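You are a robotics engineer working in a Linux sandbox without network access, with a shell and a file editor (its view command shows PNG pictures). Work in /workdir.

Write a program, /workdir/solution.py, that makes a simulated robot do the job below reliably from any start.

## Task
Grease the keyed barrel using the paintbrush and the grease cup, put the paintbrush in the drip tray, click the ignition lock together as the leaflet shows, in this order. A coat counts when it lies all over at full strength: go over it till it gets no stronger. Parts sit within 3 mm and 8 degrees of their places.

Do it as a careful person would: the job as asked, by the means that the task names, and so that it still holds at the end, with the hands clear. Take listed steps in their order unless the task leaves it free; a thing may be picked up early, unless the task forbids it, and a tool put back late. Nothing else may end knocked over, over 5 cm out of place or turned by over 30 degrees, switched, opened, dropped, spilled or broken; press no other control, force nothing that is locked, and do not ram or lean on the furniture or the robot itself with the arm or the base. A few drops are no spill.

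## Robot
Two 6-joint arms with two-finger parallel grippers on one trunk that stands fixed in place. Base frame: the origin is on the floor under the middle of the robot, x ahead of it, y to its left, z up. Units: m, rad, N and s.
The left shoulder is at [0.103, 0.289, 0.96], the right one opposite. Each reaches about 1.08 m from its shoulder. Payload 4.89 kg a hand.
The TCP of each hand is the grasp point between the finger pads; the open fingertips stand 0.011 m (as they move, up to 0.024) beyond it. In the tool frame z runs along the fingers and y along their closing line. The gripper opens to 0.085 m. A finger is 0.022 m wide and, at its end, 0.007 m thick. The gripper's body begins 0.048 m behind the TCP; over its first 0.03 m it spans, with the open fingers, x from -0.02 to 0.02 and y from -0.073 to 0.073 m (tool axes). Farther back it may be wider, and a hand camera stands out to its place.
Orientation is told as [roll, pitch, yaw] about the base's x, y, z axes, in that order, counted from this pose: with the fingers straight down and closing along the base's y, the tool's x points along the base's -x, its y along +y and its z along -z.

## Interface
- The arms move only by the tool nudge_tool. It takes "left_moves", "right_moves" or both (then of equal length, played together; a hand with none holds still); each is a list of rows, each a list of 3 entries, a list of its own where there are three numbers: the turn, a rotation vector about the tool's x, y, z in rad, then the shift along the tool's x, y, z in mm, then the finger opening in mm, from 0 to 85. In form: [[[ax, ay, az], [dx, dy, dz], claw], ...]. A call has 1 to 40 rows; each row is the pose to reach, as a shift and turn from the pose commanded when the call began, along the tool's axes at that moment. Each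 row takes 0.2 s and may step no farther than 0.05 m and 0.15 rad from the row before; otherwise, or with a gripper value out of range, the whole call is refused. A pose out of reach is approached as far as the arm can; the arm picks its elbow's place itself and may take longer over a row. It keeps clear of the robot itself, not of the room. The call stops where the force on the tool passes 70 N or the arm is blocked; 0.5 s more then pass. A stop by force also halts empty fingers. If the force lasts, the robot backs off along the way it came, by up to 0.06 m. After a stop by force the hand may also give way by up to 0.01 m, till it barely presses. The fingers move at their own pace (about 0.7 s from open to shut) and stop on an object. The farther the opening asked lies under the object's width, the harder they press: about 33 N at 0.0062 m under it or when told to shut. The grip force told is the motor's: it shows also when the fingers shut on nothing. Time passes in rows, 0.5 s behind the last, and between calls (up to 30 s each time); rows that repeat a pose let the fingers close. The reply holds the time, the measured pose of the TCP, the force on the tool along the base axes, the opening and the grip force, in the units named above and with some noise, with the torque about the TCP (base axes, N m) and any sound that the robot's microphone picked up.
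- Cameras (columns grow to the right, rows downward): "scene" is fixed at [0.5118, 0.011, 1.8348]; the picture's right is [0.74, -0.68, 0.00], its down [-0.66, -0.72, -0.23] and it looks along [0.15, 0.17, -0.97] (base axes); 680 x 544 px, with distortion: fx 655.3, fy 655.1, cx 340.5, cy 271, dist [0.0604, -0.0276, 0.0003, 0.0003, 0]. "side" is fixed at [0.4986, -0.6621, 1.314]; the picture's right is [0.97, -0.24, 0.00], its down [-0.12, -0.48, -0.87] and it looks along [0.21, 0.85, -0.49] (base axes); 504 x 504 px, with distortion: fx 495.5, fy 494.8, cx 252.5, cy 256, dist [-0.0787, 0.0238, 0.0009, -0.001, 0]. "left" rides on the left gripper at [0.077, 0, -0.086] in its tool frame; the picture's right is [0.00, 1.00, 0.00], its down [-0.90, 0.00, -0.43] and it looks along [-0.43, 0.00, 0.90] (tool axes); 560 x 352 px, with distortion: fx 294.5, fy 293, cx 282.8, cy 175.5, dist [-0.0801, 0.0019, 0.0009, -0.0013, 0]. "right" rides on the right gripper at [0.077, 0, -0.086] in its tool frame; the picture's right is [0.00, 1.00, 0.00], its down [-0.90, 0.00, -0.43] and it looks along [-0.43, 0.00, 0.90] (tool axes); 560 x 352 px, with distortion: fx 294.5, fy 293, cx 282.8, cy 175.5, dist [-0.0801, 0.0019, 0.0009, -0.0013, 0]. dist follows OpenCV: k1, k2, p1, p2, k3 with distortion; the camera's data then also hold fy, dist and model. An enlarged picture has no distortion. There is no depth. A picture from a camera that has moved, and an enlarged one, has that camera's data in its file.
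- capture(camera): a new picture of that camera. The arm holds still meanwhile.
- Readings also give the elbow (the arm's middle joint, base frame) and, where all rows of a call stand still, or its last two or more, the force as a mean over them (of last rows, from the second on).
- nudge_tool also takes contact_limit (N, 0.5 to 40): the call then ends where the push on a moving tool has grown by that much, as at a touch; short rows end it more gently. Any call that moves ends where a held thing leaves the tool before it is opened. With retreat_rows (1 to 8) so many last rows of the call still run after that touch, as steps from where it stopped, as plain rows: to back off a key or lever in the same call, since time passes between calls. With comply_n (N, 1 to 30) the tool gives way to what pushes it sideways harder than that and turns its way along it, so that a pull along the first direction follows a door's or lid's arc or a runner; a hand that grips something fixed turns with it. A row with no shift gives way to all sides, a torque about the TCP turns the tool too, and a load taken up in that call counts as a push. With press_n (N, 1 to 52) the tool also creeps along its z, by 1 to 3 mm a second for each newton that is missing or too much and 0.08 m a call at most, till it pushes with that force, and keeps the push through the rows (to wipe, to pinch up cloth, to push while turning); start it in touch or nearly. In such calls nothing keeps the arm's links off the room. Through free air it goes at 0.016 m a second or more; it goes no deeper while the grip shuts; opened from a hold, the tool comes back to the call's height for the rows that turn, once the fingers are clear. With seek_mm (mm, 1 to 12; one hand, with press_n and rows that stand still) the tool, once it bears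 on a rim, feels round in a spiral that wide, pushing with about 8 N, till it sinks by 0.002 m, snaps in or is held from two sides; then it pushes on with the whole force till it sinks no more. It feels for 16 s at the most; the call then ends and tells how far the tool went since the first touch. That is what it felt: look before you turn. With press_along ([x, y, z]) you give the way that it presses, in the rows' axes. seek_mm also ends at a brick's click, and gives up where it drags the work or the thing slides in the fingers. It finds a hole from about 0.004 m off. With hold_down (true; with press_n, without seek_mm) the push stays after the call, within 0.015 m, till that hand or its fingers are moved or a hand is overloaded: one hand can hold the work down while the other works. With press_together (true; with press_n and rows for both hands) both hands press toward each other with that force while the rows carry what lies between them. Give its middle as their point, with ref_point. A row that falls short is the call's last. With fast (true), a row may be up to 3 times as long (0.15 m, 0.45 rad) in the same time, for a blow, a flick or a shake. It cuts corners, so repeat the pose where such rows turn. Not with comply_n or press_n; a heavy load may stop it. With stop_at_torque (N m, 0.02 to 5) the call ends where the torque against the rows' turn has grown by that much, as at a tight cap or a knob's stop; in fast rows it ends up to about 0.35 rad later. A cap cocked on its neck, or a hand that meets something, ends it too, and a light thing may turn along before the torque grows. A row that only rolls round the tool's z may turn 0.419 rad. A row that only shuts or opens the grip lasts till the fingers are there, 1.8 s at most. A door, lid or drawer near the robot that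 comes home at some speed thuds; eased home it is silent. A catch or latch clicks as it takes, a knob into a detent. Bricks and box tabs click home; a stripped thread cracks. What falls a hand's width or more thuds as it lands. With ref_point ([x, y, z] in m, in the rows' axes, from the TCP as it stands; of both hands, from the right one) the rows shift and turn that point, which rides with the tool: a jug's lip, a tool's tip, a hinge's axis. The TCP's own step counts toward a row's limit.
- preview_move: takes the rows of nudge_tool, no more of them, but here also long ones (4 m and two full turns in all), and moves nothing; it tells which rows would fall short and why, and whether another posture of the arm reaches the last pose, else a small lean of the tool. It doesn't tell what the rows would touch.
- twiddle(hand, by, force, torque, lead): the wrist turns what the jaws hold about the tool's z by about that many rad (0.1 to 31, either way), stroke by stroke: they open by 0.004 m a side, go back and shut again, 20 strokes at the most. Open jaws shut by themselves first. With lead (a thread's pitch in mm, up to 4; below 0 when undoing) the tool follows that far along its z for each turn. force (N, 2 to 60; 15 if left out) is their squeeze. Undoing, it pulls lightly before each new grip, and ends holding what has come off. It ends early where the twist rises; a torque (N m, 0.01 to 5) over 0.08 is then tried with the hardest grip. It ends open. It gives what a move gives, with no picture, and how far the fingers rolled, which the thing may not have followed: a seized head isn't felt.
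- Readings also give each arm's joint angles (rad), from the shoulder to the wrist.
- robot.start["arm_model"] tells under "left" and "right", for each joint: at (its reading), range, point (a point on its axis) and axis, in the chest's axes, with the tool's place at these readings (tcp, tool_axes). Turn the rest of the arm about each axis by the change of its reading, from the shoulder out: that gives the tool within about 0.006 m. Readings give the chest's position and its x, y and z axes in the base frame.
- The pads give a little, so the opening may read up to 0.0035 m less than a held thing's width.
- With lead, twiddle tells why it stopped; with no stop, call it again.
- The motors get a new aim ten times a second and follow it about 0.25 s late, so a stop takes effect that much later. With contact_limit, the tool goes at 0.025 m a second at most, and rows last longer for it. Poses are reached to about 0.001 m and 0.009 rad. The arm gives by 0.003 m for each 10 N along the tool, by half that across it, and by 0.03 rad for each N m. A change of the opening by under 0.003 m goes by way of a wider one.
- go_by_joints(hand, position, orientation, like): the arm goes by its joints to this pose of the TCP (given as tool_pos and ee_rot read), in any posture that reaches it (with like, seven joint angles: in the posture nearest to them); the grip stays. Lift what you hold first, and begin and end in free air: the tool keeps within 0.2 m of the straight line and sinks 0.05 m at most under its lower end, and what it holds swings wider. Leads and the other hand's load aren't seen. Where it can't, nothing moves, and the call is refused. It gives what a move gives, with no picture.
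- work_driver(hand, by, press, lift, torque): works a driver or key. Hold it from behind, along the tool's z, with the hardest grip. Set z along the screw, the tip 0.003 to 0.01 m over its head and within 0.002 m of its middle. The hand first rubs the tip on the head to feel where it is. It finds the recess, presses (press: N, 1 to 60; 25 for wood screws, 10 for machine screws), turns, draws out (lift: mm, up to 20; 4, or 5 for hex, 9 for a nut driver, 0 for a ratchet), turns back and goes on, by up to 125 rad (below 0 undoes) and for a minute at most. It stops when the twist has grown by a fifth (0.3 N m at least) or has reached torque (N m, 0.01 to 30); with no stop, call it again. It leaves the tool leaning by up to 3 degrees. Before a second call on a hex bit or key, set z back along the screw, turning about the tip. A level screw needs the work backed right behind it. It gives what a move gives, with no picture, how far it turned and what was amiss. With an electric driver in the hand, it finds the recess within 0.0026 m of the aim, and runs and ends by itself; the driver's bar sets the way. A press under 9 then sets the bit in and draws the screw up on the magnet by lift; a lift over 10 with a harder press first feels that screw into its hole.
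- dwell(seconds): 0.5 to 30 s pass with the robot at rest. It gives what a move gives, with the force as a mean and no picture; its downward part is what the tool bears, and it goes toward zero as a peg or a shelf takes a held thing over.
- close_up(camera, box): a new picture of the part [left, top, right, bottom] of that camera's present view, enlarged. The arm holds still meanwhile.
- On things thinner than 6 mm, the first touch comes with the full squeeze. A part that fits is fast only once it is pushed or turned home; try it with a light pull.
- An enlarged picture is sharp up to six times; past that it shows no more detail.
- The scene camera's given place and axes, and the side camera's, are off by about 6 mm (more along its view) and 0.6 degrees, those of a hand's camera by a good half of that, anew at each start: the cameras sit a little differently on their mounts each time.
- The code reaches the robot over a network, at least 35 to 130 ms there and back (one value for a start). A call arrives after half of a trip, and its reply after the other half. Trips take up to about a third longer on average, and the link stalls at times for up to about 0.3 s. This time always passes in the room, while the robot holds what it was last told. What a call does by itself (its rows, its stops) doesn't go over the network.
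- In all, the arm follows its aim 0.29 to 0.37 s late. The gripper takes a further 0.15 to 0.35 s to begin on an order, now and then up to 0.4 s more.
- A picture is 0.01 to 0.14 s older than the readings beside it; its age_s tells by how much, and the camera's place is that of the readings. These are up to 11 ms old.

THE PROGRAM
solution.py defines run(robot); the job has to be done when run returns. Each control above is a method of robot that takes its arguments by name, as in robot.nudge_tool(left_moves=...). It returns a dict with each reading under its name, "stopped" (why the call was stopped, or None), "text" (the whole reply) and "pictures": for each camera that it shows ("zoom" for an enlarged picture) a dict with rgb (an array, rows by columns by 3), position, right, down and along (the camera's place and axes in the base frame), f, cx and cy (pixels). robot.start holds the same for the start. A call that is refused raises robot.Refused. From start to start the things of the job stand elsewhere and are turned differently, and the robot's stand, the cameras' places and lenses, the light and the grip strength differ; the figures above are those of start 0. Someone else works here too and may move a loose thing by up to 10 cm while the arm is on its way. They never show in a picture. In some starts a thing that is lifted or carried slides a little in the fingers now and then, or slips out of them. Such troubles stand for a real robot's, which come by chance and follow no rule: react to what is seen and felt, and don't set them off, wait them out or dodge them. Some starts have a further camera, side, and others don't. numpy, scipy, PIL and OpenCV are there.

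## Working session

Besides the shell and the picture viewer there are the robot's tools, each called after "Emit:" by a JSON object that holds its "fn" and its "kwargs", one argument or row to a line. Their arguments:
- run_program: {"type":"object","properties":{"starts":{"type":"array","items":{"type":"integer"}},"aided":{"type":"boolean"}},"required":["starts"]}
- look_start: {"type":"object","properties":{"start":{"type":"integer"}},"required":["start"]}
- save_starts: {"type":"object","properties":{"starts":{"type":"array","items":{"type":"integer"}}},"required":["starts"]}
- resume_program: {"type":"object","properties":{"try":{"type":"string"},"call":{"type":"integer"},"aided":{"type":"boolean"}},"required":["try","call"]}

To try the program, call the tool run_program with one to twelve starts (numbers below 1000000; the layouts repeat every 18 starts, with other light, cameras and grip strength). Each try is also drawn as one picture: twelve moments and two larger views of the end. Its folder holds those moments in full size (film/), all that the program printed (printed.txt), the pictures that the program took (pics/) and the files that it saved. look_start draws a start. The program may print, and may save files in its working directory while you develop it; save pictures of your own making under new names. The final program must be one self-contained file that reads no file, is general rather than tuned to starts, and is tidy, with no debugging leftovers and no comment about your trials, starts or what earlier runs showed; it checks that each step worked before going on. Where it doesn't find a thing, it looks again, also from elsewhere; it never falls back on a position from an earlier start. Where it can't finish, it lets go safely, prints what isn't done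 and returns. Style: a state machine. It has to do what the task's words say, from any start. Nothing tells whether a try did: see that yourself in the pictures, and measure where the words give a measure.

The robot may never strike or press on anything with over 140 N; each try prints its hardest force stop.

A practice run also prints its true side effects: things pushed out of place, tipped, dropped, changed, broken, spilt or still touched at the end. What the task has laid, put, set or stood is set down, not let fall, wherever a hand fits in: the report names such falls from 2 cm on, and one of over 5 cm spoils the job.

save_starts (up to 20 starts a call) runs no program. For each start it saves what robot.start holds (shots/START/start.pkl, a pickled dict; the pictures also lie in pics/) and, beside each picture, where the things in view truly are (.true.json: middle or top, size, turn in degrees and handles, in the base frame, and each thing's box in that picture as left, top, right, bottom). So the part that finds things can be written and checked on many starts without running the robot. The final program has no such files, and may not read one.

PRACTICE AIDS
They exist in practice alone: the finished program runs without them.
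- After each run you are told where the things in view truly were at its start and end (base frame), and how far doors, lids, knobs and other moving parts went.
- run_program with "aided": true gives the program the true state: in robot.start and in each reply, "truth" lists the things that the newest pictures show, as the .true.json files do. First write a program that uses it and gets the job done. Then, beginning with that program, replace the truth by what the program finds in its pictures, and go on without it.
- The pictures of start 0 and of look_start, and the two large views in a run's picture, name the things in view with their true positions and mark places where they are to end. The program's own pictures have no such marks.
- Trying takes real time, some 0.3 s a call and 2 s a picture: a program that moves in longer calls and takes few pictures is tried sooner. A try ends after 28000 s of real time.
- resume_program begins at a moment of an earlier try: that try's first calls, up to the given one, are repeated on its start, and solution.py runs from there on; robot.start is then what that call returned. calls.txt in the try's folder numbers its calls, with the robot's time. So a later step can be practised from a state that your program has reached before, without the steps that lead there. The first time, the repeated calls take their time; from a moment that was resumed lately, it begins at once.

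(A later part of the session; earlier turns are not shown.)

```bash
cd /workdir; cat src/65_eyes.py src/70_hands.py
```

```text
# ---------------------------------------------------------------- finding things

DEPTH_BIAS = 0.8                # a calibration takes things for this much farther off than they are


def likeliest(scored, count, least=0.06):
    """From pairs of pose and score, the best few poses that score over the least."""
    return [pose for pose, score in sorted(scored, key=lambda entry: -entry[1])[:count] if score > least]


class Eyes:
    """Finds the things with the scene camera and measures them with those of the hands."""

    def __init__(self, rig, bench, pilot):
        self.rig, self.bench, self.pilot = rig, bench, pilot

    def vantage(self, arm, point, yaw, lean=0.0, distance=210):
        """A hand pose for a view of the point from above; the hand leans as far as its reach needs."""
        for lean in np.arange(lean, MOST_LEAN, 4 * DEG):
            axes = hand_axes(arm.heading(point) + yaw * arm.outward, lean, bearing(point - arm.shoulder))
            hand = arm.camera.hand_pose(point, distance, axes)
            hand = shifted(hand, UP * max(0, self.bench.nest[2, 3] + 120 - hand[2, 3]))
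            if arm.reaches(hand):
                return hand
        raise Trouble("a place to look at is out of reach")

    def vantages(self, arm, point, distance, screens):
        """Two hand poses, a quarter turn apart, from which little is hidden round the point."""
        around = point + 9 * np.array([level(angle) for angle in ANY_YAW[::3]])
        pairs = [[self.vantage(arm, point, (yaw + more) * DEG, distance=distance) for more in (0, 90)]
                 for yaw in (-60, -25, -95, 10, -130, 40)]

        def merit(pair):
            seen = sum(in_sight(around, carry(hand @ arm.camera.mount, (0, 0, 0)), screens).mean() for hand in pair)
            return round(2 * seen) if self.pilot.clearance(arm, pair) > 8 else 0

        return max(pairs, key=merit)

    def peer(self, arm, hand, point, half):
        self.pilot.go(arm, hand, WIDE)
        return arm.camera.look(point, half)

    def nearer_arm(self, point):
        return min(self.rig.arms, key=lambda arm: (arm.load is not None, norm(arm.shoulder - point)))

    def find_station(self):
        """The nest's pose, roughly, from the whole scene picture."""
        middle, extent = np.array([750, 50, BENCH_HEIGHT]), np.array([480, 680, 0])
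        ground = overhead([self.rig.scene.look(middle, np.inf)], middle - extent, middle + extent, middle[2] + 8, 0.7)
        tried = [ground.search(STATION, frame(middle, spin(yaw)), 330) for yaw in np.arange(-30, 31, 1.5) * DEG]
        self.bench.nest, score = max(tried, key=lambda entry: entry[1])
        if score < 0.12:
            raise Trouble("the nest is not to be seen")

    def calibrate(self, arm):
        """Finds how the hand's camera sits on its mount, and returns the nest's pose as that hand sees it."""
        nest, views = self.bench.nest, []
        for yaw, lean in ((-65, 0), (0, 28), (65, 0)):
            point = carry(nest, (0, 0, 10))
            view = self.peer(arm, self.vantage(arm, point, yaw * DEG, lean * DEG), point, 62 if views else np.inf)
            if not views:
                nest = fit(NEST, view.search(STATION, nest, 45)[0], [view], stiffness(5, 0.003, 0.03))
                arm.camera.bench_tint = self.bench.bench_tint(view, nest)
                view = arm.camera.look(carry(nest, (0, 0, 10)), 62)
            views.append(view)
        mount, nest, score = calibrate(views, arm.camera.mount, nest)
        if score < 0.25:
            raise Trouble(f"the {arm.side} camera does not make out the nest")
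        arm.camera.mount = shifted(mount, (0, 0, -DEPTH_BIAS))
        return shifted(nest, DEPTH_BIAS * UP)

    def overview(self):
        """The work area from straight above, brought into line with the nest."""
        for arm in self.rig.arms:
            self.pilot.make_way(arm)
        nest = self.bench.nest
        tiles = [self.rig.scene.look(self.bench.at(x, y), 165) for x in (-110, 80) for y in (-190, 40, 270)]
        view = overhead(tiles, nest[:2, 3] - (260, 300), nest[:2, 3] + (260, 440), nest[2, 3] + 10, 1.5)
        seen = fit(STATION, view.search(STATION, nest, 40)[0], [view], stiffness(5, 0.0003, 0.03, 8),
                   (5, 4, 3, 2, 1.5, 1.5))
        view.pose = nest @ inverse(seen) @ view.pose
        return view

    def survey(self):
        """Sees that each loose thing is where it is believed to be, and seeks those that are not; plain ones first."""
        view = self.overview()
        self.bench.find_leaflet(view)
        for thing in self.bench.loose(*self.bench.fitted):
            score = view.search(thing.shape, thing.pose, 3, likeness=self.bench.likeness(view, thing))[1]
            if thing.presumed or score < thing.faintest:
                thing.lose()
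        for thing in self.bench.things:
            if thing.pose is None:
                self.try_places(thing, itertools.islice(self.places(thing, view), 1), thing.sure)
        for thing in 2 * self.bench.things:
            if thing.pose is None:
                self.seek(thing, view)
        if len(self.bench.loose()) < len(self.bench.things):
            raise Trouble("two things cannot be told apart")

    def by_its_band(self, view, thing):
        """The barrel is the one thing with a blue band."""
        band = view.blue_spot(self.bench.nest[2, 3] + 18, self.bench.mask(view, thing))
        return [thing.placed(band, np.eye(3))] if thing is self.bench.barrel and band is not None else []

    def places(self, thing, overview):
        """Poses at which a lost thing may be: where it was, where the overview has its like, then from elsewhere."""
        if overview is None:
            yield thing.last_seen
            overview = self.overview()
        yield from self.by_its_band(overview, thing)
        usual = self.bench.scan(overview, thing, thing.usual)
        yield from likeliest(usual, 3, 0.25)
        if thing.last_seen is not None and thing in self.bench.parts:
            yield thing.last_seen
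        yield from likeliest(usual + self.bench.scan(overview, thing, thing.rare), 8)
        for y in (-170, 0, 170, 340):
            point = self.bench.at(-20, y)
            arm = self.nearer_arm(point)
            view = self.peer(arm, self.vantage(arm, point, 0.0, distance=380), point, np.inf)
            yield from self.by_its_band(view, thing)
            yield from likeliest(self.bench.scan(view, thing, thing.usual + thing.rare), 2)

    def try_places(self, thing, places, least):
        """Inspects place after place till it is sure of the thing, or has tried enough to trust the likeliest."""
        found, tried = [], []
        for guess in places:
            middle = carry(guess, thing.shape.middle)
            if all(norm((middle - other)[:2]) > 12 for other in tried):
                tried.append(middle)
                found += [seen for seen in [self.inspect(thing, guess)] if seen.score > least]
                if any(thing.trust(seen) > thing.sure * (1 if len(tried) < 6 else 0.85) for seen in found):
                    break
        if found:
            best = max(found, key=thing.trust)
            for other in self.bench.clashes(thing, best.pose):
                other.lose()
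            thing.pose, thing.score, thing.presumed = best.pose, best.score, False

    def seek(self, thing, overview=None):
        self.try_places(thing, self.places(thing, overview), 0.66 * thing.sure)
        if thing.pose is None:
            raise Trouble(f"the {thing.name} is not to be found")

    def inspect(self, thing, guess):
        """A sighting of the thing near a guessed pose, from two close views."""
        point = carry(guess, thing.shape.middle)
        arm, screens = self.nearer_arm(point), self.bench.screens(point, thing)
        views = [self.peer(arm, hand, point, min(thing.shape.radius + 16, 130))
                 for hand in self.vantages(arm, point, 210 if thing in self.bench.parts else 300, screens)]
        return self.identify(thing, guess, views, screens, arm.camera.bench_tint)

    def identify(self, thing, guess, views, screens, bench_tint):
        """The thing's likeliest pose in the views; it scores less if it is odd, and 0 if it is something else."""
        shape, point = thing.shape, carry(guess, thing.shape.middle)
        whole, views = views, [self.bench.sifted(view, thing) for view in views]
        prior = stiffness(4, thing.wobble, 0.25, min(4, 75 * thing.wobble))

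        def sighting(pose):
            doubt = 0.04 * max(0, self.bench.oddness(thing, pose) - 2.5)
            seen = Sighting(shape, pose, views, screens, doubt)
            seen.score = min(1.25 * seen.score, Sighting(shape, pose, whole, screens, doubt).score)
            return seen

        def fitted(pose):
            return sighting(fit(shape, pose, views, prior, screens=screens))

        def sightings(attitudes, middle=point, radius=max(16, 0.6 * min(shape.radius, 45))):
            guesses = [thing.placed(middle, attitude) for attitude in attitudes]
            return [sighting(pose) for pose in candidates(shape, guesses, views, radius, prior, screens)]

        def on_its_side():
            attitudes, bands = thing.attitudes((LYING,), 45 * DEG, 4.5), [view.blue_spot(point[2]) for view in views]
            if thing is self.bench.barrel and all(band is not None for band in bands):
                return sightings(attitudes, meeting(views, bands, point), 5)
            return sightings(attitudes)

        def best_pose():
            return thing.right_way_round(max(found, key=lambda seen: seen.evidence).pose, views)

        def in_doubt():
            return max(seen.score for seen in found) < thing.sure + 0.05

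        if thing in self.bench.parts:
            found = sightings(thing.attitudes((UPRIGHT, 25 * DEG), 30 * DEG, 9))
            found += sightings(thing.attitudes((INVERTED,), 30 * DEG, 9))
            found += on_its_side() if in_doubt() else []
            found += sightings(thing.attitudes(ASLANT, 45 * DEG, 8)) if in_doubt() else []
        else:
            found = [fitted(thing.right_way_round(guess, views))]
            found += sightings([found[0].pose[:3, :3]], carry(found[0].pose, shape.middle), 8) if thing.grips else []
        if thing.grips and in_doubt():
            pose = best_pose()
            found += sightings(thing.variants(pose), carry(pose, shape.middle))
        if thing.grips and thing.period:
            pose = best_pose()
            turned = [pose @ frame(R=spin(yaw)) for yaw in np.arange(15 * DEG, thing.period - 12 * DEG, 3 * DEG)]
            found.append(fitted(best_of(shape, turned, views, screens).pose))
        starts = best_pose() @ np.array([frame(along * UP) for along in (0, -2.5, 2.5)])
        seen = sighting(polish(thing, starts, whole, prior, screens).pose)
        inside = carry(seen.pose, shape.body)
        colours = np.vstack([tint(view.colours(inside))[view.sees(inside, screens)] for view in views])
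        alike = len(colours) and norm((np.median(colours, axis=0) - bench_tint - thing.colour) / thing.spread) < 2.2
        if not alike or any(other.score > seen.score for other in self.bench.clashes(thing, seen.pose)):
            seen.score = 0.0
        return seen

    def screens(self, point, *without):
        """The hands and the things that may hide something near the point."""
        hands = [(hand_shape(round(arm.opening)), arm.pose) for arm in self.rig.arms
                 if norm(arm.pose[:3, 3] - point) < 320]
        held = [(arm.load.thing.shape, arm.carried) for arm in self.rig.arms
                if arm.load and arm.load.thing not in without]
        return hands + held + self.bench.screens(point, *without)

    def refine(self, thing, views, prior, radius=5, least=0.3):
        """Fits a thing that should be about where it is believed to be; it is lost if it is not."""
        screens = self.screens(thing.middle, thing) + [(shape, self.bench.nest) for shape in FIXTURES]
        slid = views[0].search(thing.shape, thing.pose, radius, screens=screens)[0]
        seen = polish(thing, [thing.pose, slid], views, prior, screens)
        if seen.score < least:
            thing.lose()
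            raise Trouble(f"the {thing.name} is no longer where it was")
        thing.pose = seen.pose

    def confirm(self, arm, thing, radius=5, least=0.3):
        """A look at a thing from the hand that is over it; a grazing view only tells that it is still there."""
        view = arm.camera.look(thing.middle, thing.shape.radius + radius)
        if angle_between(view.eye - thing.middle, UP) > 55 * DEG:
            radius, least = 0, 0.25
        self.refine(thing, [view], stiffness(2, 0.01, 0.05, 0.3), radius, least)

    def watch(self, arm, point):
        """Brings the other hand's camera, if it is idle and has room, to where it sees the point from the side."""
        helper = self.rig.other(arm)
        for distance, side in itertools.product((270, 320, 380), (75, 60, 90, 45, 105, 30, 15)):
            towards = -side * DEG * helper.outward
            hand = helper.camera.hand_pose(point, distance, hand_axes(towards, 35 * DEG, towards))
            free = helper.load is None and helper.reaches(hand) and helper.room(hand, arm) > 25
            if free and self.pilot.clearance(helper, [hand]) > 8:
                self.pilot.go(helper, hand, WIDE)
                return

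    def views(self, point, half):
        """Close views of the point from the hands that face it."""
        return [arm.camera.look(point, half) for arm in self.rig.arms if arm.camera.faces(point)]

    def weigh_up(self, arm, views, radius=5, least=0.3):
        """Measures how the load sits in the hand, even if it has slid and swung; tells whether it was seen."""
        thing, guess, hand = arm.load.thing, arm.carried, arm.pose
        screens = self.screens(carry(guess, thing.shape.middle), thing)

        def seen_near(guesses, reach):
            prior = grip_stiffness(hand, guess, arm.load.grip)
            return polish(thing, [guess, *candidates(thing.shape, guesses, views, reach, prior, screens)],
                          views, prior, screens)

        if not views:
            return False
        seen = seen_near([guess], radius)
        if seen.score < 0.45:
            pads = hand @ frame(15 * UP)
            swung = [pads @ frame(R=turn([0, angle * DEG, 0])) @ inverse(pads) @ guess for angle in range(-72, 73, 4)]
            other = seen_near(swung, 20)
            if other.score > max(0.38, seen.score + 0.08) and other.evidence > seen.evidence:
                seen = other
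        if seen.score > least:
            arm.load.seat = inverse(hand) @ seen.pose
        return seen.score > least

    def measure(self, arm, views):
        if not self.weigh_up(arm, views):
            raise Trouble(f"the {arm.load.thing.name} is not seen in the {arm.side} hand")

    def recheck(self, arm, views):
        """For a load whose seat is best known from the grasp: measures it anew only if it has clearly moved."""
        thing, arm.load.seat = arm.load.thing, arm.load.as_grasped
        unmoved = Sighting(thing.shape, arm.carried, views, self.screens(carry(arm.carried, thing.shape.middle), thing))
        self.weigh_up(arm, views, 8, max(0.45, unmoved.score + 0.2))

# ---------------------------------------------------------------- handling things

DOWN = 3.0      # a part that is this near its place has passed every rim
MOST_SLACK = 2.0


class Hands:
    """Picks things up, sets them down and fits the parts of the lock."""

    def __init__(self, rig, bench, pilot, eyes, planner):
        self.rig, self.bench, self.pilot, self.eyes, self.planner = rig, bench, pilot, eyes, planner

    def grip(self, thing, plan):
        arm, hold = plan.arm, inverse(thing.pose) @ plan.grasp
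        thing.letdowns += (thing.middle,)
        self.pilot.go(arm, shifted(plan.grasp, HOVER * way_out(plan.grasp)), plan.grip.span)
        self.eyes.confirm(arm, thing, 0.3 * thing.shape.radius, 0.75 * min(thing.sure, thing.score))
        grasp = thing.pose @ hold
        if norm(grasp[:3, 3] - plan.grasp[:3, 3]) > 9:
            raise Trouble(f"the {thing.name} has moved")
        arm.move(shifted(grasp, HOVER * way_out(grasp)))
        if not arm.feel(grasp, 4, step=4.0) or norm(arm.pose[:3, 3] - grasp[:3, 3]) < 3:
            arm.settle(grasp)
            arm.set_jaw(0)
        if not -3.5 < arm.opening - plan.grip.width < 1.5:
            self.withdraw(arm, plan.grip)
            thing.lose()
            raise Trouble(f"the {arm.side} hand did not get hold of the {thing.name}")
        missed = carry(inverse(arm.pose), grasp[:3, 3]) * (1, 0, 1)
        arm.load, arm.clicked = Load(thing, shifted(inverse(hold), missed), plan.grip), False
        thing.pose, thing.letdowns = None, ()

    def pick(self, thing, plan):
        self.grip(thing, plan)
        self.rise(plan.arm)

    @staticmethod
    def rise(arm):
        arm.move(shifted(arm.aim, HOVER * way_out(arm.aim)), step=14.0)

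    def withdraw(self, arm, grip):
        arm.set_jaw(grip.span)
        self.rise(arm)

    def let_go(self, arm):
        thing, grip = arm.load.thing, arm.load.grip
        thing.pose, thing.clicked, arm.load = arm.carried, thing.snaps and arm.clicked, None
        self.withdraw(arm, grip)

    def hover(self, arm, goal):
        """Brings the load to just over its goal."""
        obstacles, points = self.bench.obstacles(), arm.load.thing.points
        lift = next((h for h in range(8, 70, 2) if gaps(carry(goal, points) + h * UP, obstacles).min() > 7.5), 70)
        hand = goal @ inverse(arm.load.seat)
        self.pilot.go(arm, shifted(hand, (lift + 12) * UP))
        if arm.feel(shifted(hand, lift * UP), 3, step=4.0):
            arm.move(shifted(arm.aim, 8 * UP))
        return lift

    def line_up(self, arm, goal, lift):
        """Puts the load straight over its goal, and returns the hand's pose at the goal."""
        hand = goal @ inverse(arm.load.seat)
        if self.pilot.clearance(arm, [shifted(hand, lift * UP)]) < -1:
            raise Trouble(f"the {arm.load.thing.name} has shifted in the fingers too far")
        arm.move(shifted(hand, lift * UP), step=10.0)
        arm.settle(shifted(hand, lift * UP))
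        return hand

    def put(self, arm, goal):
        """Sets the load down at the goal."""
        thing = arm.load.thing
        lift = self.hover(arm, goal)
        if thing in self.bench.parts:
            point = carry(arm.carried, thing.shape.middle)
            self.eyes.watch(arm, point)
            self.eyes.weigh_up(arm, self.eyes.views(point, thing.shape.radius + 10))
        hand = self.line_up(arm, goal, lift)
        arm.feel(shifted(hand, -10 * UP), 1.5, step=1.0)
        self.let_go(arm)
        if thing in self.bench.parts:
            thing.lose()
            self.eyes.seek(thing)
        else:
            thing.pose, thing.presumed = self.bench.rested(thing, goal, UP), True

    def free(self, thing, planner):
        """The planner's way to take the thing; first it is stood up, or rid of its neighbours, if need be."""
        self.planner.slack = 0.0
        for _ in range(7):
            plan = None if self.bench.under_brush(thing) else planner(thing)
            if plan:
                return plan
            moved, plan = self.planner.clearing(thing, planner)
            if plan:
                self.pick(moved, plan)
                self.put(plan.arm, plan.goal)
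            elif self.planner.slack == MOST_SLACK:
                break
            self.planner.slack = 0.0 if plan else self.planner.slack + MOST_SLACK / 2
        thing.letdowns += (thing.middle,)
        thing.lose()
        raise Trouble(f"the {thing.name} cannot be taken where it lies")

    def take(self, thing, planner):
        plan = self.free(thing, planner)
        self.pick(thing, plan)
        return plan

    def empty(self):
        """Sets down what the hands hold: the brush on its rest, a part on a free place unless it has clicked home."""
        for arm in self.rig.arms:
            arm.send([arm.aim] * 3)
            arm.ease()
        for arm in filter(None, map(self.rig.holder_of, self.bench.things)):
            if arm.load.thing.snaps and arm.clicked:
                self.let_go(arm)
            else:
                self.put(arm, self.planner.resting_place(arm))

    def lower(self, arm):
        """Lets go of the load on whatever lies under it."""
        if arm.load:
            arm.feel(shifted(arm.aim, (self.bench.nest[2, 3] - arm.aim[2, 3]) * UP), 3, step=4.0)
            self.let_go(arm)

    def aim_at_mate(self, arm, goal):
        """Measures the held part and the one that is to guide it; returns the goal set onto that."""
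        part = arm.load.thing
        point = carry(arm.carried, (0, 0, 0))
        views = self.eyes.views(point, 40)
        self.eyes.measure(arm, views)
        if part.mate is None:
            nest = fit(NEST, self.bench.nest, views, stiffness(1, 0.001, 0.003, 0.3), FINE, self.eyes.screens(point))
            return nest @ inverse(self.bench.nest) @ goal
        mate = self.bench.parts[part.mate]
        self.eyes.refine(mate, views, stiffness(1, 0.01, 0.03, 0.3), radius=0, least=0.18)
        return frame(np.r_[mate.pose[:2, 3], goal[2, 3]], spin(self.bench.twist(mate)) @ goal[:3, :3])

    def push_home(self, arm, goal, hand):
        """Lowers the held part into its place, pressing as far as need be; tells whether it got there."""
        part = arm.load.thing
        arm.feel(shifted(hand, -3 * UP), 3)
        for force, options in ((20 if part.snaps else 8, {}), (26 if part.snaps else 8, {"seek_mm": 3})):
            if arm.clicked or not part.snaps and arm.carried[2, 3] - goal[2, 3] < DOWN:
                return True
            arm.press(-UP, force, rows=8, **options)
            arm.ease()
            if not arm.clicked:
                self.eyes.measure(arm, self.eyes.views(carry(arm.carried, part.shape.middle), 40))
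                if arm.carried[2, 3] - goal[2, 3] < DOWN:
                    return True
        return arm.clicked

    def insert(self, arm, goal):
        part = arm.load.thing
        lift = self.hover(arm, goal)
        self.eyes.watch(arm, carry(arm.carried, (0, 0, 0)))
        for _ in range(3):
            goal = self.aim_at_mate(arm, goal)
            if self.push_home(arm, goal, self.line_up(arm, goal, lift - 4)):
                break
            arm.move(shifted(arm.aim, (goal[2, 3] + lift - arm.carried[2, 3]) * UP), step=5.0)
        else:
            raise Trouble(f"the {part.name} does not go into its place")
        self.let_go(arm)
        part.pose = goal
        self.eyes.refine(part, self.eyes.views(part.middle, 40), stiffness(2, 0.05, 0.08, 2))

    def thumb(self, part):
        """Presses on the top of a part that stands in its place but has not clicked."""
        arm = self.eyes.nearer_arm(part.middle)
        top = carry(part.pose, part.shape.high[2] * UP)
        hand = frame(top + tip_length(part.thumbs) * UP, hand_axes(arm.heading(top)))
        self.pilot.go(arm, shifted(hand, 12 * UP), part.thumbs)
        arm.clicked = False
        arm.feel(shifted(hand, -4 * UP), 3)
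        arm.press(-UP, 32, rows=8)
        arm.ease()
        part.clicked = arm.clicked
        self.rise(arm)
        part.lose()
        self.eyes.seek(part)
```

```bash
cd /workdir; cat src/75_painter.py; diff data/src_r31/80_job.py src/80_job.py
```

```text
# ---------------------------------------------------------------- greasing

BARREL_RADIUS = 6.5
GREASE_LEVEL = 38.0
WAFERS = 22.5 * DEG         # the two rows of wafers lie this far round from the flats of the key
STROKE_HEIGHTS = (9.5, 9.5, 9.5, 12, 14.5, 17, 19.5, 22, 24, 26, 26, 26)
STROKE = DEG * np.array([-27, -27, -13, 8, 28, 42, 42])
STEEP = 72 * DEG
SIDES = (1, -1)
COATED, NO_STRONGER = 0.25, 0.06


class Painter:
    """The left hand rolls the barrel to and fro while the right one holds the loaded brush against it."""

    def __init__(self, rig, bench, pilot, eyes):
        self.holder, self.worker = rig.left, rig.right
        self.bench, self.pilot, self.eyes = bench, pilot, eyes
        self.spot = None        # where the brush meets the barrel's axis
        self.charge = 0         # how many more passes the grease on the brush is good for
        self.passes = 0         # how many have been begun
        self.hold = None        # the hold on the barrel for which the next two are known
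        self.levels = {}        # the strength of the coat on each side
        self.wanting = SIDES    # the sides that are not known to be at full strength
        self.full = None        # the strength of a side that one more pass made no stronger

    @property
    def heading(self):
        return self.holder.heading(self.spot) + 52 * DEG

    def barrel_hand(self, side, roll=0.0, height=18.0):
        """The holder's pose that has this side's row of wafers, at this height, towards the brush."""
        barrel = frame(self.spot - height * UP, spin(self.heading + side * np.pi / 2 - WAFERS + roll))
        return barrel @ inverse(self.holder.load.seat)

    def brush_hand(self, tip, heading, steep=0.0):
        """The worker's pose that has the brush's tip at this point."""
        seat, axes = self.worker.load.seat, hand_axes(heading)
        axes = swing(axes @ seat[:3, 2], math.sin(steep) * UP - math.cos(steep) * level(heading)) @ axes
        return frame(tip - axes @ seat[:3, 3], axes)

    def before(self, gap):
        return self.brush_hand(self.spot - (BARREL_RADIUS + gap) * level(self.heading), self.heading)

    def lookout(self):
        """The worker's pose from which its camera sees the barrel past the brush."""
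        axes = self.before(0)[:3, :3]
        return frame(self.spot - axes @ (-100, 90, 130), axes)

    def choose_spot(self):
        """Low over free ground, where both hands can reach and have room."""
        grounds = self.bench.free_spots(self.bench.barrel, 8) + [self.bench.at(-80, 20)]
        for self.spot in (ground + height * UP for height in (62, 100) for ground in grounds):
            stands = [(self.holder, self.barrel_hand(side, roll, max(STROKE_HEIGHTS)))
                      for side in SIDES for roll in STROKE]
            stands += [(self.worker, pose) for pose in (self.before(0), self.before(60), self.lookout())]
            if all(arm.reaches(pose) and self.pilot.clearance(arm, [pose]) > 8 for arm, pose in stands):
                return
        raise Trouble("there is no room to grease the barrel")

    def dip(self):
        cup, worker = self.bench.cup, self.worker
        heading = worker.heading(cup.middle) + 120 * DEG
        self.pilot.go(worker, self.brush_hand(carry(cup.pose, (0, 0, 85)) + 105 * level(heading), heading, STEEP))
        self.eyes.confirm(worker, cup, 15)
        surface = self.brush_hand(carry(cup.pose, (0, 0, GREASE_LEVEL)), heading, STEEP)
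        self.pilot.go(worker, shifted(surface, 32 * UP))
        touched = worker.feel(shifted(surface, 8 * UP), 2, step=4.0) or worker.feel(shifted(surface, -22 * UP), 1.5, 1.0)
        depth = surface[2, 3] - worker.pose[2, 3]
        worker.move(shifted(worker.aim, (32 + depth) * UP), step=10.0)
        if not touched or depth < -10:
            raise Trouble("the brush did not reach the grease")
        self.allow_for_slide(depth + 1.5)
        self.charge = 2

    def allow_for_slide(self, late):
        """A touch that comes this much late, or early, shows that the brush has slid along in the fingers."""
        load = self.worker.load
        if abs(late) > 5:
            load.seat, load.as_grasped = (seat @ frame(late * UP) for seat in (load.seat, load.as_grasped))

    def check_holds(self):
        for arm in (self.holder, self.worker):
            if arm.load.swung > 10 * DEG:
                raise Trouble(f"the {arm.load.thing.name} has swung in the fingers")

    def brush_on(self, side):
        holder, worker = self.holder, self.worker
        self.pilot.go(worker, self.before(60))
        self.pilot.fly(holder, self.barrel_hand(side))
        worker.move(self.before(15), self.before(15))
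        views = self.eyes.views(self.spot - 20 * level(self.heading), 45)
        self.eyes.measure(holder, views)
        self.eyes.recheck(worker, views)
        self.check_holds()
        holder.move(self.barrel_hand(side, STROKE[0], STROKE_HEIGHTS[0]))
        worker.move(self.before(4))
        worker.settle(self.before(4))
        worker.press(level(self.heading), 1, rows=40)
        worker.press(level(self.heading), 1, rows=10, hold_down=True)
        touching = (worker.pose - self.before(0))[:3, 3] @ level(self.heading) < 9
        if touching:
            self.charge, self.passes = self.charge - 1, self.passes + 1
            holder.play([self.barrel_hand(side, roll, height) for count, height in enumerate(STROKE_HEIGHTS)
                         for roll in STROKE[::(-1) ** count][2:]], fast=True)
        worker.aim = worker.pose
        worker.move(self.before(60))
        if not touching:
            self.charge = 0
            raise Trouble("the brush missed the barrel")

    def strength(self, side):
        """How much more amber than the bare metal the coat is, piece by piece over one row of wafers."""
        holder, worker = self.holder, self.worker
        self.pilot.go(worker, self.lookout())
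        facing = wrap(bearing(self.spot - carry(worker.pose, worker.camera.mount[:3, 3])) - self.heading)
        self.pilot.fly(holder, self.barrel_hand(side, facing))
        self.eyes.measure(holder, self.eyes.views(self.spot + 8 * UP, 36))
        self.check_holds()
        view = worker.camera.look(self.spot, 18)

        def amber(angle, half):
            across, along = np.meshgrid(np.linspace(-half, half, 16), np.linspace(7.6, 26.2, 90))
            points = np.dstack([np.full_like(along, BARREL_RADIUS + 0.2), across, along]) @ spin(angle).T
            rgb = view.colours(carry(holder.carried, points)).reshape(6, 15, 2, 8, 3).mean(axis=(1, 3))
            return (rgb[..., 0] - rgb[..., 2]) / (rgb.mean(axis=-1) + 1)

        row = side * np.pi / 2 + WAFERS
        return amber(row, 2.8) - np.median(amber(row - 58 * DEG, 1.0))

    def as_strong(self, coat, other, margin):
        """Whether a coat is all over and nowhere weaker than another; after many passes its mean will do."""
        everywhere = coat.min() > COATED and np.max(other - coat) < margin
        return np.mean(other - coat) < 0.03 and (everywhere or self.passes > 12 and np.median(coat) > COATED)

    def take_up_place(self):
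        """In a new hold it is not known which side of the barrel is which, so both are looked at."""
        self.choose_spot()
        self.pilot.go(self.holder, self.barrel_hand(SIDES[0]))
        self.levels = {side: self.strength(side) if self.passes else np.zeros((6, 2)) for side in SIDES}
        self.wanting = [side for side, coat in self.levels.items()
                        if self.full is None or not self.as_strong(coat, self.full, 1.7 * NO_STRONGER)]
        self.hold = self.holder.load

    def coat(self):
        """Goes over the weaker side once more, and sees whether that has made it any stronger."""
        if self.hold is not self.holder.load:
            self.take_up_place()
        if not self.wanting:
            return
        side = min(self.wanting, key=lambda side: self.levels[side].mean())
        if not self.charge:
            self.dip()
        self.brush_on(side)
        before, self.levels[side] = self.levels[side], self.strength(side)
        if self.as_strong(before, self.levels[side], NO_STRONGER):
            self.full = before
            self.wanting.remove(side)
        if self.wanting and self.passes % 8 == 0:
            raise Trouble("the coat does not come to full strength with this hold")

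6d5
<     TAKE_BARREL = auto()
7a7
>     TAKE_BARREL = auto()
27c27,31
<         self.oriented, self.greased, self.troubles = False, False, 0
---
>         self.oriented, self.troubles = False, 0
> 
>     @property
>     def greased(self):
>         return not self.painter.wanting
62,64c66
<         if not self.greased:
<             return State.TAKE_BARREL
<         if not self.bench.brush_in_tray():
---
>         if not self.greased or not self.bench.brush_in_tray():
67a70,79
>     def take_brush(self):
>         if self.greased:
>             self.hands.take(self.bench.brush, self.planner.to_tray)
>             return State.STOW_BRUSH
>         self.hands.free(self.bench.barrel, self.planner.to_hold)
>         self.hands.take(self.bench.brush, self.planner.to_paint)
>         if not self.painter.charge:
>             self.painter.dip()
>         return State.TAKE_BARREL
> 
69d80
<         self.hands.free(self.bench.brush, self.planner.to_paint)
71,75c82
<         return State.TAKE_BRUSH
< 
<     def take_brush(self):
<         self.hands.take(self.bench.brush, self.planner.to_tray if self.greased else self.planner.to_paint)
<         return State.STOW_BRUSH if self.greased else State.GREASE
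---
>         return State.GREASE
79d85
<         self.greased = self.painter.finished()
84a91
>         self.bench.tray.presumed = True
```

```bash
cd /workdir; ls data/r31 data/r33 | head -50; for r in r31 r32 r33; do echo "== $r"; for d in data/$r/*/; do echo "-- $d $(grep -c . $d/printed.txt 2>/dev/null)"; grep -h -i "trouble" $d/printed.txt 2>/dev/null | cut -c1-110; done; done | head -150
```

```text
data/r31:
calls54.txt
calls56.txt
calls57.txt
calls59.txt
calls62.txt
calls63.txt
calls64.txt
calls65.txt
calls66.txt
calls68.txt
calls69.txt
calls70.txt
log54.txt
log56.txt
log57.txt
log59.txt
log62.txt
log63.txt
log64.txt
log65.txt
log66.txt
log68.txt
log69.txt
log70.txt
rec54.pkl
rec56.pkl
rec57.pkl
rec59.pkl
rec62.pkl
rec63.pkl
rec64.pkl
rec65.pkl
rec66.pkl
rec68.pkl
rec69.pkl
rec70.pkl

data/r33:
calls100.txt
calls104.txt
calls105.txt
calls106.txt
calls107.txt
calls90.txt
calls91.txt
calls92.txt
calls93.txt
calls96.txt
calls98.txt
== r31
-- data/r31/*/ 
== r32
-- data/r32/*/ 
== r33
-- data/r33/*/ 
```

```bash
cd /workdir; head -30 data/r31/log54.txt; ls runs | tail -15; for r in 031 032 033; do echo "== $r"; for d in runs/${r}_*/; do echo "-- $d $(tail -2 $d/printed.txt | tr '\n' ' ' | cut -c1-100)"; grep -h -i "trouble" $d/printed.txt 2>/dev/null | cut -c1-110; done; done | head -190
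```

```text
   0.0 #0        0 s  ORIENT
  22.4 #10     cal left [765.9  83.1 740.1] 0.10 
  41.5 #18     cal right [765.9  83.2 740.8] -0.18 
  41.5 #18      42 s  SURVEY
  59.0 #29     inspect grease cup [  -4.4 -197.8   -0.2] t0 y17 s0.79 raw0.79 guess[  -4.8 -198.    25.8] 
  69.8 #33     inspect drip tray [101.  -90.   -1.9] t0 y180 s0.79 raw0.79 guess[101.  -91.9   6. ] 
  88.4 #38     inspect paintbrush [-123.8   53.    22. ] t89 y-0 s0.79 raw0.79 guess[-124.5  -78.8   25. ] 
 104.9 #43     inspect switch base [-182.6 -147.     0.2] t0 y85 s0.71 raw0.71 guess[-182.6 -155.    11.5] 
 118.9 #47     inspect contact rotor [-122.3  267.9   -0.7] t0 y-144 s0.82 raw0.82 guess[-122.3  265.1    8.9] 
 129.0 #51     inspect detent ring [ -7.7 297.   -1. ] t1 y0 s0.89 raw0.89 guess[ -9.1 294.3   3.8] 
 140.9 #55     inspect ignition housing [ -4.1 144.1   8. ] t0 y62 s0.68 raw0.68 guess[ -4.9 142.1  28.4] 
 154.1 #59     inspect face cap [-80.6   4.6  -0.8] t1 y-154 s0.82 raw0.82 guess[-81.2   3.8   5.4] 
 170.3 #63     inspect keyed barrel [ 52.8 206.4   8.3] t0 y-135 s0.65 raw0.65 guess[ 51.3 204.5  37.3] 
 170.3 #63     170 s  TAKE_BARREL
 170.3 #63     grip keyed barrel left c0.1 w6.4 a0 z40 lean0 goal [-124.9  145.1   -0. ] t0 y-180
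 178.0 #65     refine keyed barrel [ 52.6 206.3   8.3] t0 y-134 s0.69 d[-0.2 -0.   0.1][ 0.1 -0.   1.5] 
 186.3 #71     gripped w=6.4 f=43
 187.6 #72     188 s  TAKE_BRUSH
 187.6 #72     grip paintbrush right c4.7 w8.0 a60 z100 lean29 goal [101.3  40.5  19.6] t90 y-0
 194.3 #74     refine paintbrush [-124.4   52.7   22. ] t89 y-0 s0.69 d[-0.6 -0.2  0. ][-0.3  0.   0.1] 
 202.4 #80     gripped w=7.7 f=44
 203.7 #81     204 s  GREASE
 203.7 #81     spot [-124.9  115.1   62. ]
 209.9 #82       ~ ['stopped in row 20 (left hand): the held thing left the tool; the commanded pose is now the measured one']
 209.9 #82   trouble: the keyed barrel slipped out of the left hand
 209.9 #82     210 s  RECOVER
 211.2 #83      eased [-124.4  114.6  107.4] F[ 0.5 -0.5 -0.2]
 212.4 #84      eased [-124.5   53.    63.7] t89 y-0 F[-0.3  0.5 -0.2]
 215.9 #86      feel right free [-125.    41.5   41.1] t90 y-0 F[ 0.   0.4 -0.7] left [ 0.2  0.6 -0. ]
 216.8 #87      lined up [-124.5   42.4   41.2] t90 y-0 goal [-125.    42.1   25. ] t90 y-0
032_start84
032_start85
032_start89
033_start100
033_start104
033_start105
033_start106
033_start107
033_start90
033_start91
033_start92
033_start93
033_start96
033_start98
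033_start99
== 031
-- runs/031_start54/  209.9 #82  trouble: the keyed barrel slipped out of the left hand  914.4 #422 the job is done cpu 1
 209.9 #82  trouble: the keyed barrel slipped out of the left hand
-- runs/031_start56/  864.6 #379 the job is done cpu 153s calls 379 
-- runs/031_start57/ 2098.5 #855 trouble: the keyed barrel slipped out of the left hand TIME LIMIT cpu 408s calls 945 
 301.3 #112 trouble: the keyed barrel slipped out of the left hand
 467.4 #187 trouble: the keyed barrel slipped out of the left hand
 643.9 #261 trouble: the keyed barrel slipped out of the left hand
 795.3 #328 trouble: the keyed barrel slipped out of the left hand
 900.5 #370 trouble: the keyed barrel slipped out of the left hand
1194.1 #483 trouble: the keyed barrel slipped out of the left hand
1417.2 #575 trouble: the keyed barrel slipped out of the left hand
1645.3 #671 trouble: the keyed barrel slipped out of the left hand
1862.7 #759 trouble: the keyed barrel slipped out of the left hand
2098.5 #855 trouble: the keyed barrel slipped out of the left hand
-- runs/031_start59/  896.8 #364 trouble: the switch base is no longer where it was 1340.2 #595 the job is done cpu 273s 
 203.0 #76  trouble: the keyed barrel slipped out of the left hand
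 522.1 #203 trouble: the keyed barrel slipped out of the left hand
 896.8 #364 trouble: the switch base is no longer where it was
-- runs/031_start62/  886.5 #420 the job is done cpu 164s calls 420 
-- runs/031_start63/ 2210.8 #927 trouble: the face cap is no longer where it was 2226.2 #933 not done: fitting the face c
 485.6 #176 trouble: the keyed barrel slipped out of the left hand
 983.0 #416 trouble: the right hand did not get hold of the face cap
1080.4 #458 trouble: the right hand did not get hold of the face cap
1166.8 #492 trouble: the face cap is no longer where it was
1295.4 #546 trouble: the face cap is no longer where it was
1446.0 #613 trouble: the face cap has moved
1479.0 #634 trouble: the right hand did not get hold of the face cap
1568.6 #671 trouble: the face cap is no longer where it was
1715.6 #731 trouble: the right hand did not get hold of the face cap
1874.7 #790 trouble: the face cap is no longer where it was
1963.9 #826 trouble: the face cap is no longer where it was
2104.5 #883 trouble: the face cap is no longer where it was
2210.8 #927 trouble: the face cap is no longer where it was
-- runs/031_start64/  618.1 #234 trouble: the keyed barrel slipped out of the left hand 1321.3 #576 the job is done cpu 2
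 277.7 #100 trouble: the keyed barrel slipped out of the left hand
 618.1 #234 trouble: the keyed barrel slipped out of the left hand
-- runs/031_start65/  708.7 #286 trouble: the contact rotor is no longer where it was 1020.1 #459 the job is done cpu 210
 708.7 #286 trouble: the contact rotor is no longer where it was
-- runs/031_start66/  808.8 #353 trouble: the keyed barrel slipped out of the left hand 1333.4 #647 the job is done cpu 2
 316.1 #127 trouble: the keyed barrel slipped out of the left hand
 406.9 #172 trouble: the keyed barrel slipped out of the left hand
 617.8 #257 trouble: the keyed barrel has swung in the fingers
 726.5 #312 trouble: the keyed barrel slipped out of the left hand
 808.8 #353 trouble: the keyed barrel slipped out of the left hand
-- runs/031_start68/ 1380.0 #573 trouble: the keyed barrel slipped out of the left hand 2069.8 #955 the job is done cpu 3
 292.8 #114 trouble: the keyed barrel slipped out of the left hand
 366.2 #148 trouble: the keyed barrel slipped out of the left hand
 412.9 #169 trouble: the keyed barrel slipped out of the left hand
 533.6 #224 trouble: the keyed barrel slipped out of the left hand
 683.9 #287 trouble: the keyed barrel slipped out of the left hand
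 957.8 #407 trouble: the keyed barrel slipped out of the left hand
1021.0 #432 trouble: the keyed barrel is no longer where it was
1380.0 #573 trouble: the keyed barrel slipped out of the left hand
-- runs/031_start69/  911.2 #463 the job is done cpu 143s calls 463 
-- runs/031_start70/  938.4 #461 the job is done cpu 155s calls 461 
== 032
-- runs/032_start73/  610.1 #245 trouble: the contact rotor is no longer where it was  943.3 #434 the job is done cpu 183
 610.1 #245 trouble: the contact rotor is no longer where it was
-- runs/032_start75/  992.2 #459 the job is done cpu 192s calls 459 
-- runs/032_start76/ 1027.9 #449 trouble: the ignition housing slipped out of the left hand 1252.8 #572 the job is done c
 446.7 #165 trouble: the keyed barrel slipped out of the left hand
1027.9 #449 trouble: the ignition housing slipped out of the left hand
-- runs/032_start77/ 1056.2 #484 the job is done cpu 205s calls 484 
-- runs/032_start78/ 2656.4 #1271trouble: the brush missed the barrel 2712.8 #1300not done: greasing the barrel; the brus
 270.6 #90  trouble: the left arm did not arrive: it fell short
 376.4 #146 trouble: the brush missed the barrel
 496.9 #207 trouble: the brush missed the barrel
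 618.2 #266 trouble: the brush missed the barrel
 741.6 #326 trouble: the brush missed the barrel
 862.9 #386 trouble: the brush missed the barrel
 982.9 #445 trouble: the brush missed the barrel
1098.9 #503 trouble: the brush missed the barrel
1219.8 #561 trouble: the brush missed the barrel
1339.3 #618 trouble: the brush missed the barrel
1456.8 #676 trouble: the brush missed the barrel
1572.1 #734 trouble: the brush missed the barrel
1687.1 #791 trouble: the brush missed the barrel
1808.5 #852 trouble: the brush missed the barrel
1928.9 #912 trouble: the brush missed the barrel
2046.1 #970 trouble: the brush missed the barrel
2169.7 #1032trouble: the brush missed the barrel
2288.5 #1088trouble: the brush missed the barrel
2409.5 #1150trouble: the brush missed the barrel
2530.9 #1208trouble: the brush missed the barrel
2656.4 #1271trouble: the brush missed the barrel
-- runs/032_start79/ 1159.3 #538 trouble: the keyed barrel slipped out of the left hand 1399.6 #651 the job is done cpu 2
 765.4 #314 trouble: the switch base does not go into its place
1159.3 #538 trouble: the keyed barrel slipped out of the left hand
-- runs/032_start81/ 3100.0 #1107trouble: the contact rotor is not to be found TIME LIMIT cpu 983s calls 1144 
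 700.4 #262 trouble: the contact rotor slipped out of the right hand
 894.9 #331 trouble: the contact rotor is not to be found
1093.6 #401 trouble: the contact rotor is not to be found
1293.3 #471 trouble: the contact rotor is not to be found
1473.1 #537 trouble: the contact rotor is not to be found
1649.4 #603 trouble: the contact rotor is not to be found
1836.3 #671 trouble: the contact rotor is not to be found
2045.2 #747 trouble: the contact rotor is not to be found
2240.2 #813 trouble: the contact rotor is not to be found
2463.9 #891 trouble: the contact rotor is not to be found
2656.3 #955 trouble: the contact rotor is not to be found
2872.1 #1033trouble: the contact rotor is not to be found
3100.0 #1107trouble: the contact rotor is not to be found
-- runs/032_start82/ 2959.1 #753 trouble: the ignition housing is not to be found TIME LIMIT cpu 1737s calls 792 
 291.2 #109 trouble: the keyed barrel slipped out of the left hand
 860.0 #368 trouble: the ignition housing slipped out of the left hand
1237.1 #434 trouble: the paintbrush cannot be taken where it lies
1319.5 #457 trouble: the right hand did not get hold of the ignition housing
1645.6 #517 trouble: the left hand did not get hold of the ignition housing
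2015.5 #585 trouble: the ignition housing slipped out of the left hand
2307.6 #639 trouble: the ignition housing is not to be found
2603.9 #695 trouble: the ignition housing is not to be found
2959.1 #753 trouble: the ignition housing is not to be found
-- runs/032_start83/  976.1 #450 the job is done cpu 211s calls 450 
-- runs/032_start84/  909.0 #448 the job is done cpu 150s calls 448 
-- runs/032_start85/  994.7 #444 trouble: the keyed barrel slipped out of the right hand 1082.0 #489 the job is done cpu 
 273.5 #103 trouble: the keyed barrel slipped out of the left hand
 377.6 #152 trouble: the keyed barrel slipped out of the left hand
 644.8 #266 trouble: the keyed barrel slipped out of the left hand
 994.7 #444 trouble: the keyed barrel slipped out of the right hand
-- runs/032_start89/ 2928.5 #1382trouble: the brush missed the barrel 2985.5 #1407not done: greasing the barrel; the brus
 336.1 #120 trouble: the brush missed the barrel
 356.4 #130 trouble: the keyed barrel slipped out of the left hand
 473.4 #182 trouble: the brush missed the barrel
 615.0 #251 trouble: the brush missed the barrel
 755.1 #321 trouble: the brush missed the barrel
 904.1 #393 trouble: the brush missed the barrel
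1039.1 #462 trouble: the brush missed the barrel
1178.7 #531 trouble: the brush missed the barrel
1275.7 #581 trouble: the keyed barrel slipped out of the left hand
1401.2 #638 trouble: the brush missed the barrel
1543.5 #707 trouble: the brush missed the barrel
1680.6 #777 trouble: the brush missed the barrel
1819.2 #847 trouble: the brush missed the barrel
1954.9 #915 trouble: the brush missed the barrel
2096.3 #985 trouble: the brush missed the barrel
2197.8 #1036trouble: the keyed barrel slipped out of the left hand
2326.8 #1093trouble: the brush missed the barrel
2437.0 #1149trouble: the keyed barrel slipped out of the left hand
2568.2 #1208trouble: the brush missed the barrel
2777.9 #1306trouble: the brush missed the barrel
2928.5 #1382trouble: the brush missed the barrel
== 033
-- runs/033_start100/  888.1 #406 the job is done cpu 120s calls 406 
-- runs/033_start104/ 1017.1 #463 the job is done cpu 160s calls 463 
-- runs/033_start105/  413.0 #172 trouble: the keyed barrel is not seen in the left hand 1090.7 #554 the job is done cpu 1
 413.0 #172 trouble: the keyed barrel is not seen in the left hand
-- runs/033_start106/  824.4 #343 trouble: the keyed barrel slipped out of the left hand 1549.9 #700 the job is done cpu 2
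 251.9 #89  trouble: the left arm did not arrive: it fell short
 361.4 #140 trouble: the keyed barrel slipped out of the left hand
 432.1 #167 trouble: the keyed barrel is no longer where it was
 606.4 #244 trouble: the keyed barrel slipped out of the left hand
 824.4 #343 trouble: the keyed barrel slipped out of the left hand
-- runs/033_start107/  939.0 #468 the job is done cpu 148s calls 468 
-- runs/033_start90/  710.3 #332 trouble: the left hand did not get hold of the detent ring  945.2 #484 the job is done c
 619.0 #273 trouble: the contact rotor is no longer where it was
 710.3 #332 trouble: the left hand did not get hold of the detent ring
-- runs/033_start91/  381.1 #140 trouble: the keyed barrel slipped out of the left hand 1141.9 #515 the job is done cpu 1
 295.4 #105 trouble: the keyed barrel slipped out of the left hand
 381.1 #140 trouble: the keyed barrel slipped out of the left hand
-- runs/033_start92/  891.9 #415 the job is done cpu 154s calls 415 
-- runs/033_start93/  747.0 #326 trouble: the contact rotor cannot be taken where it lies 1294.4 #597 the job is done cpu
 747.0 #326 trouble: the contact rotor cannot be taken where it lies
-- runs/033_start96/ 1048.2 #468 the job is done cpu 173s calls 468 
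-- runs/033_start98/  723.1 #300 trouble: the left hand did not get hold of the detent ring 1057.5 #473 the job is done c
 620.3 #245 trouble: the right hand did not get hold of the contact rotor
 723.1 #300 trouble: the left hand did not get hold of the detent ring
-- runs/033_start99/  780.2 #343 trouble: the detent ring is no longer where it was 1031.6 #490 the job is done cpu 147s 
 780.2 #343 trouble: the detent ring is no longer where it was
```

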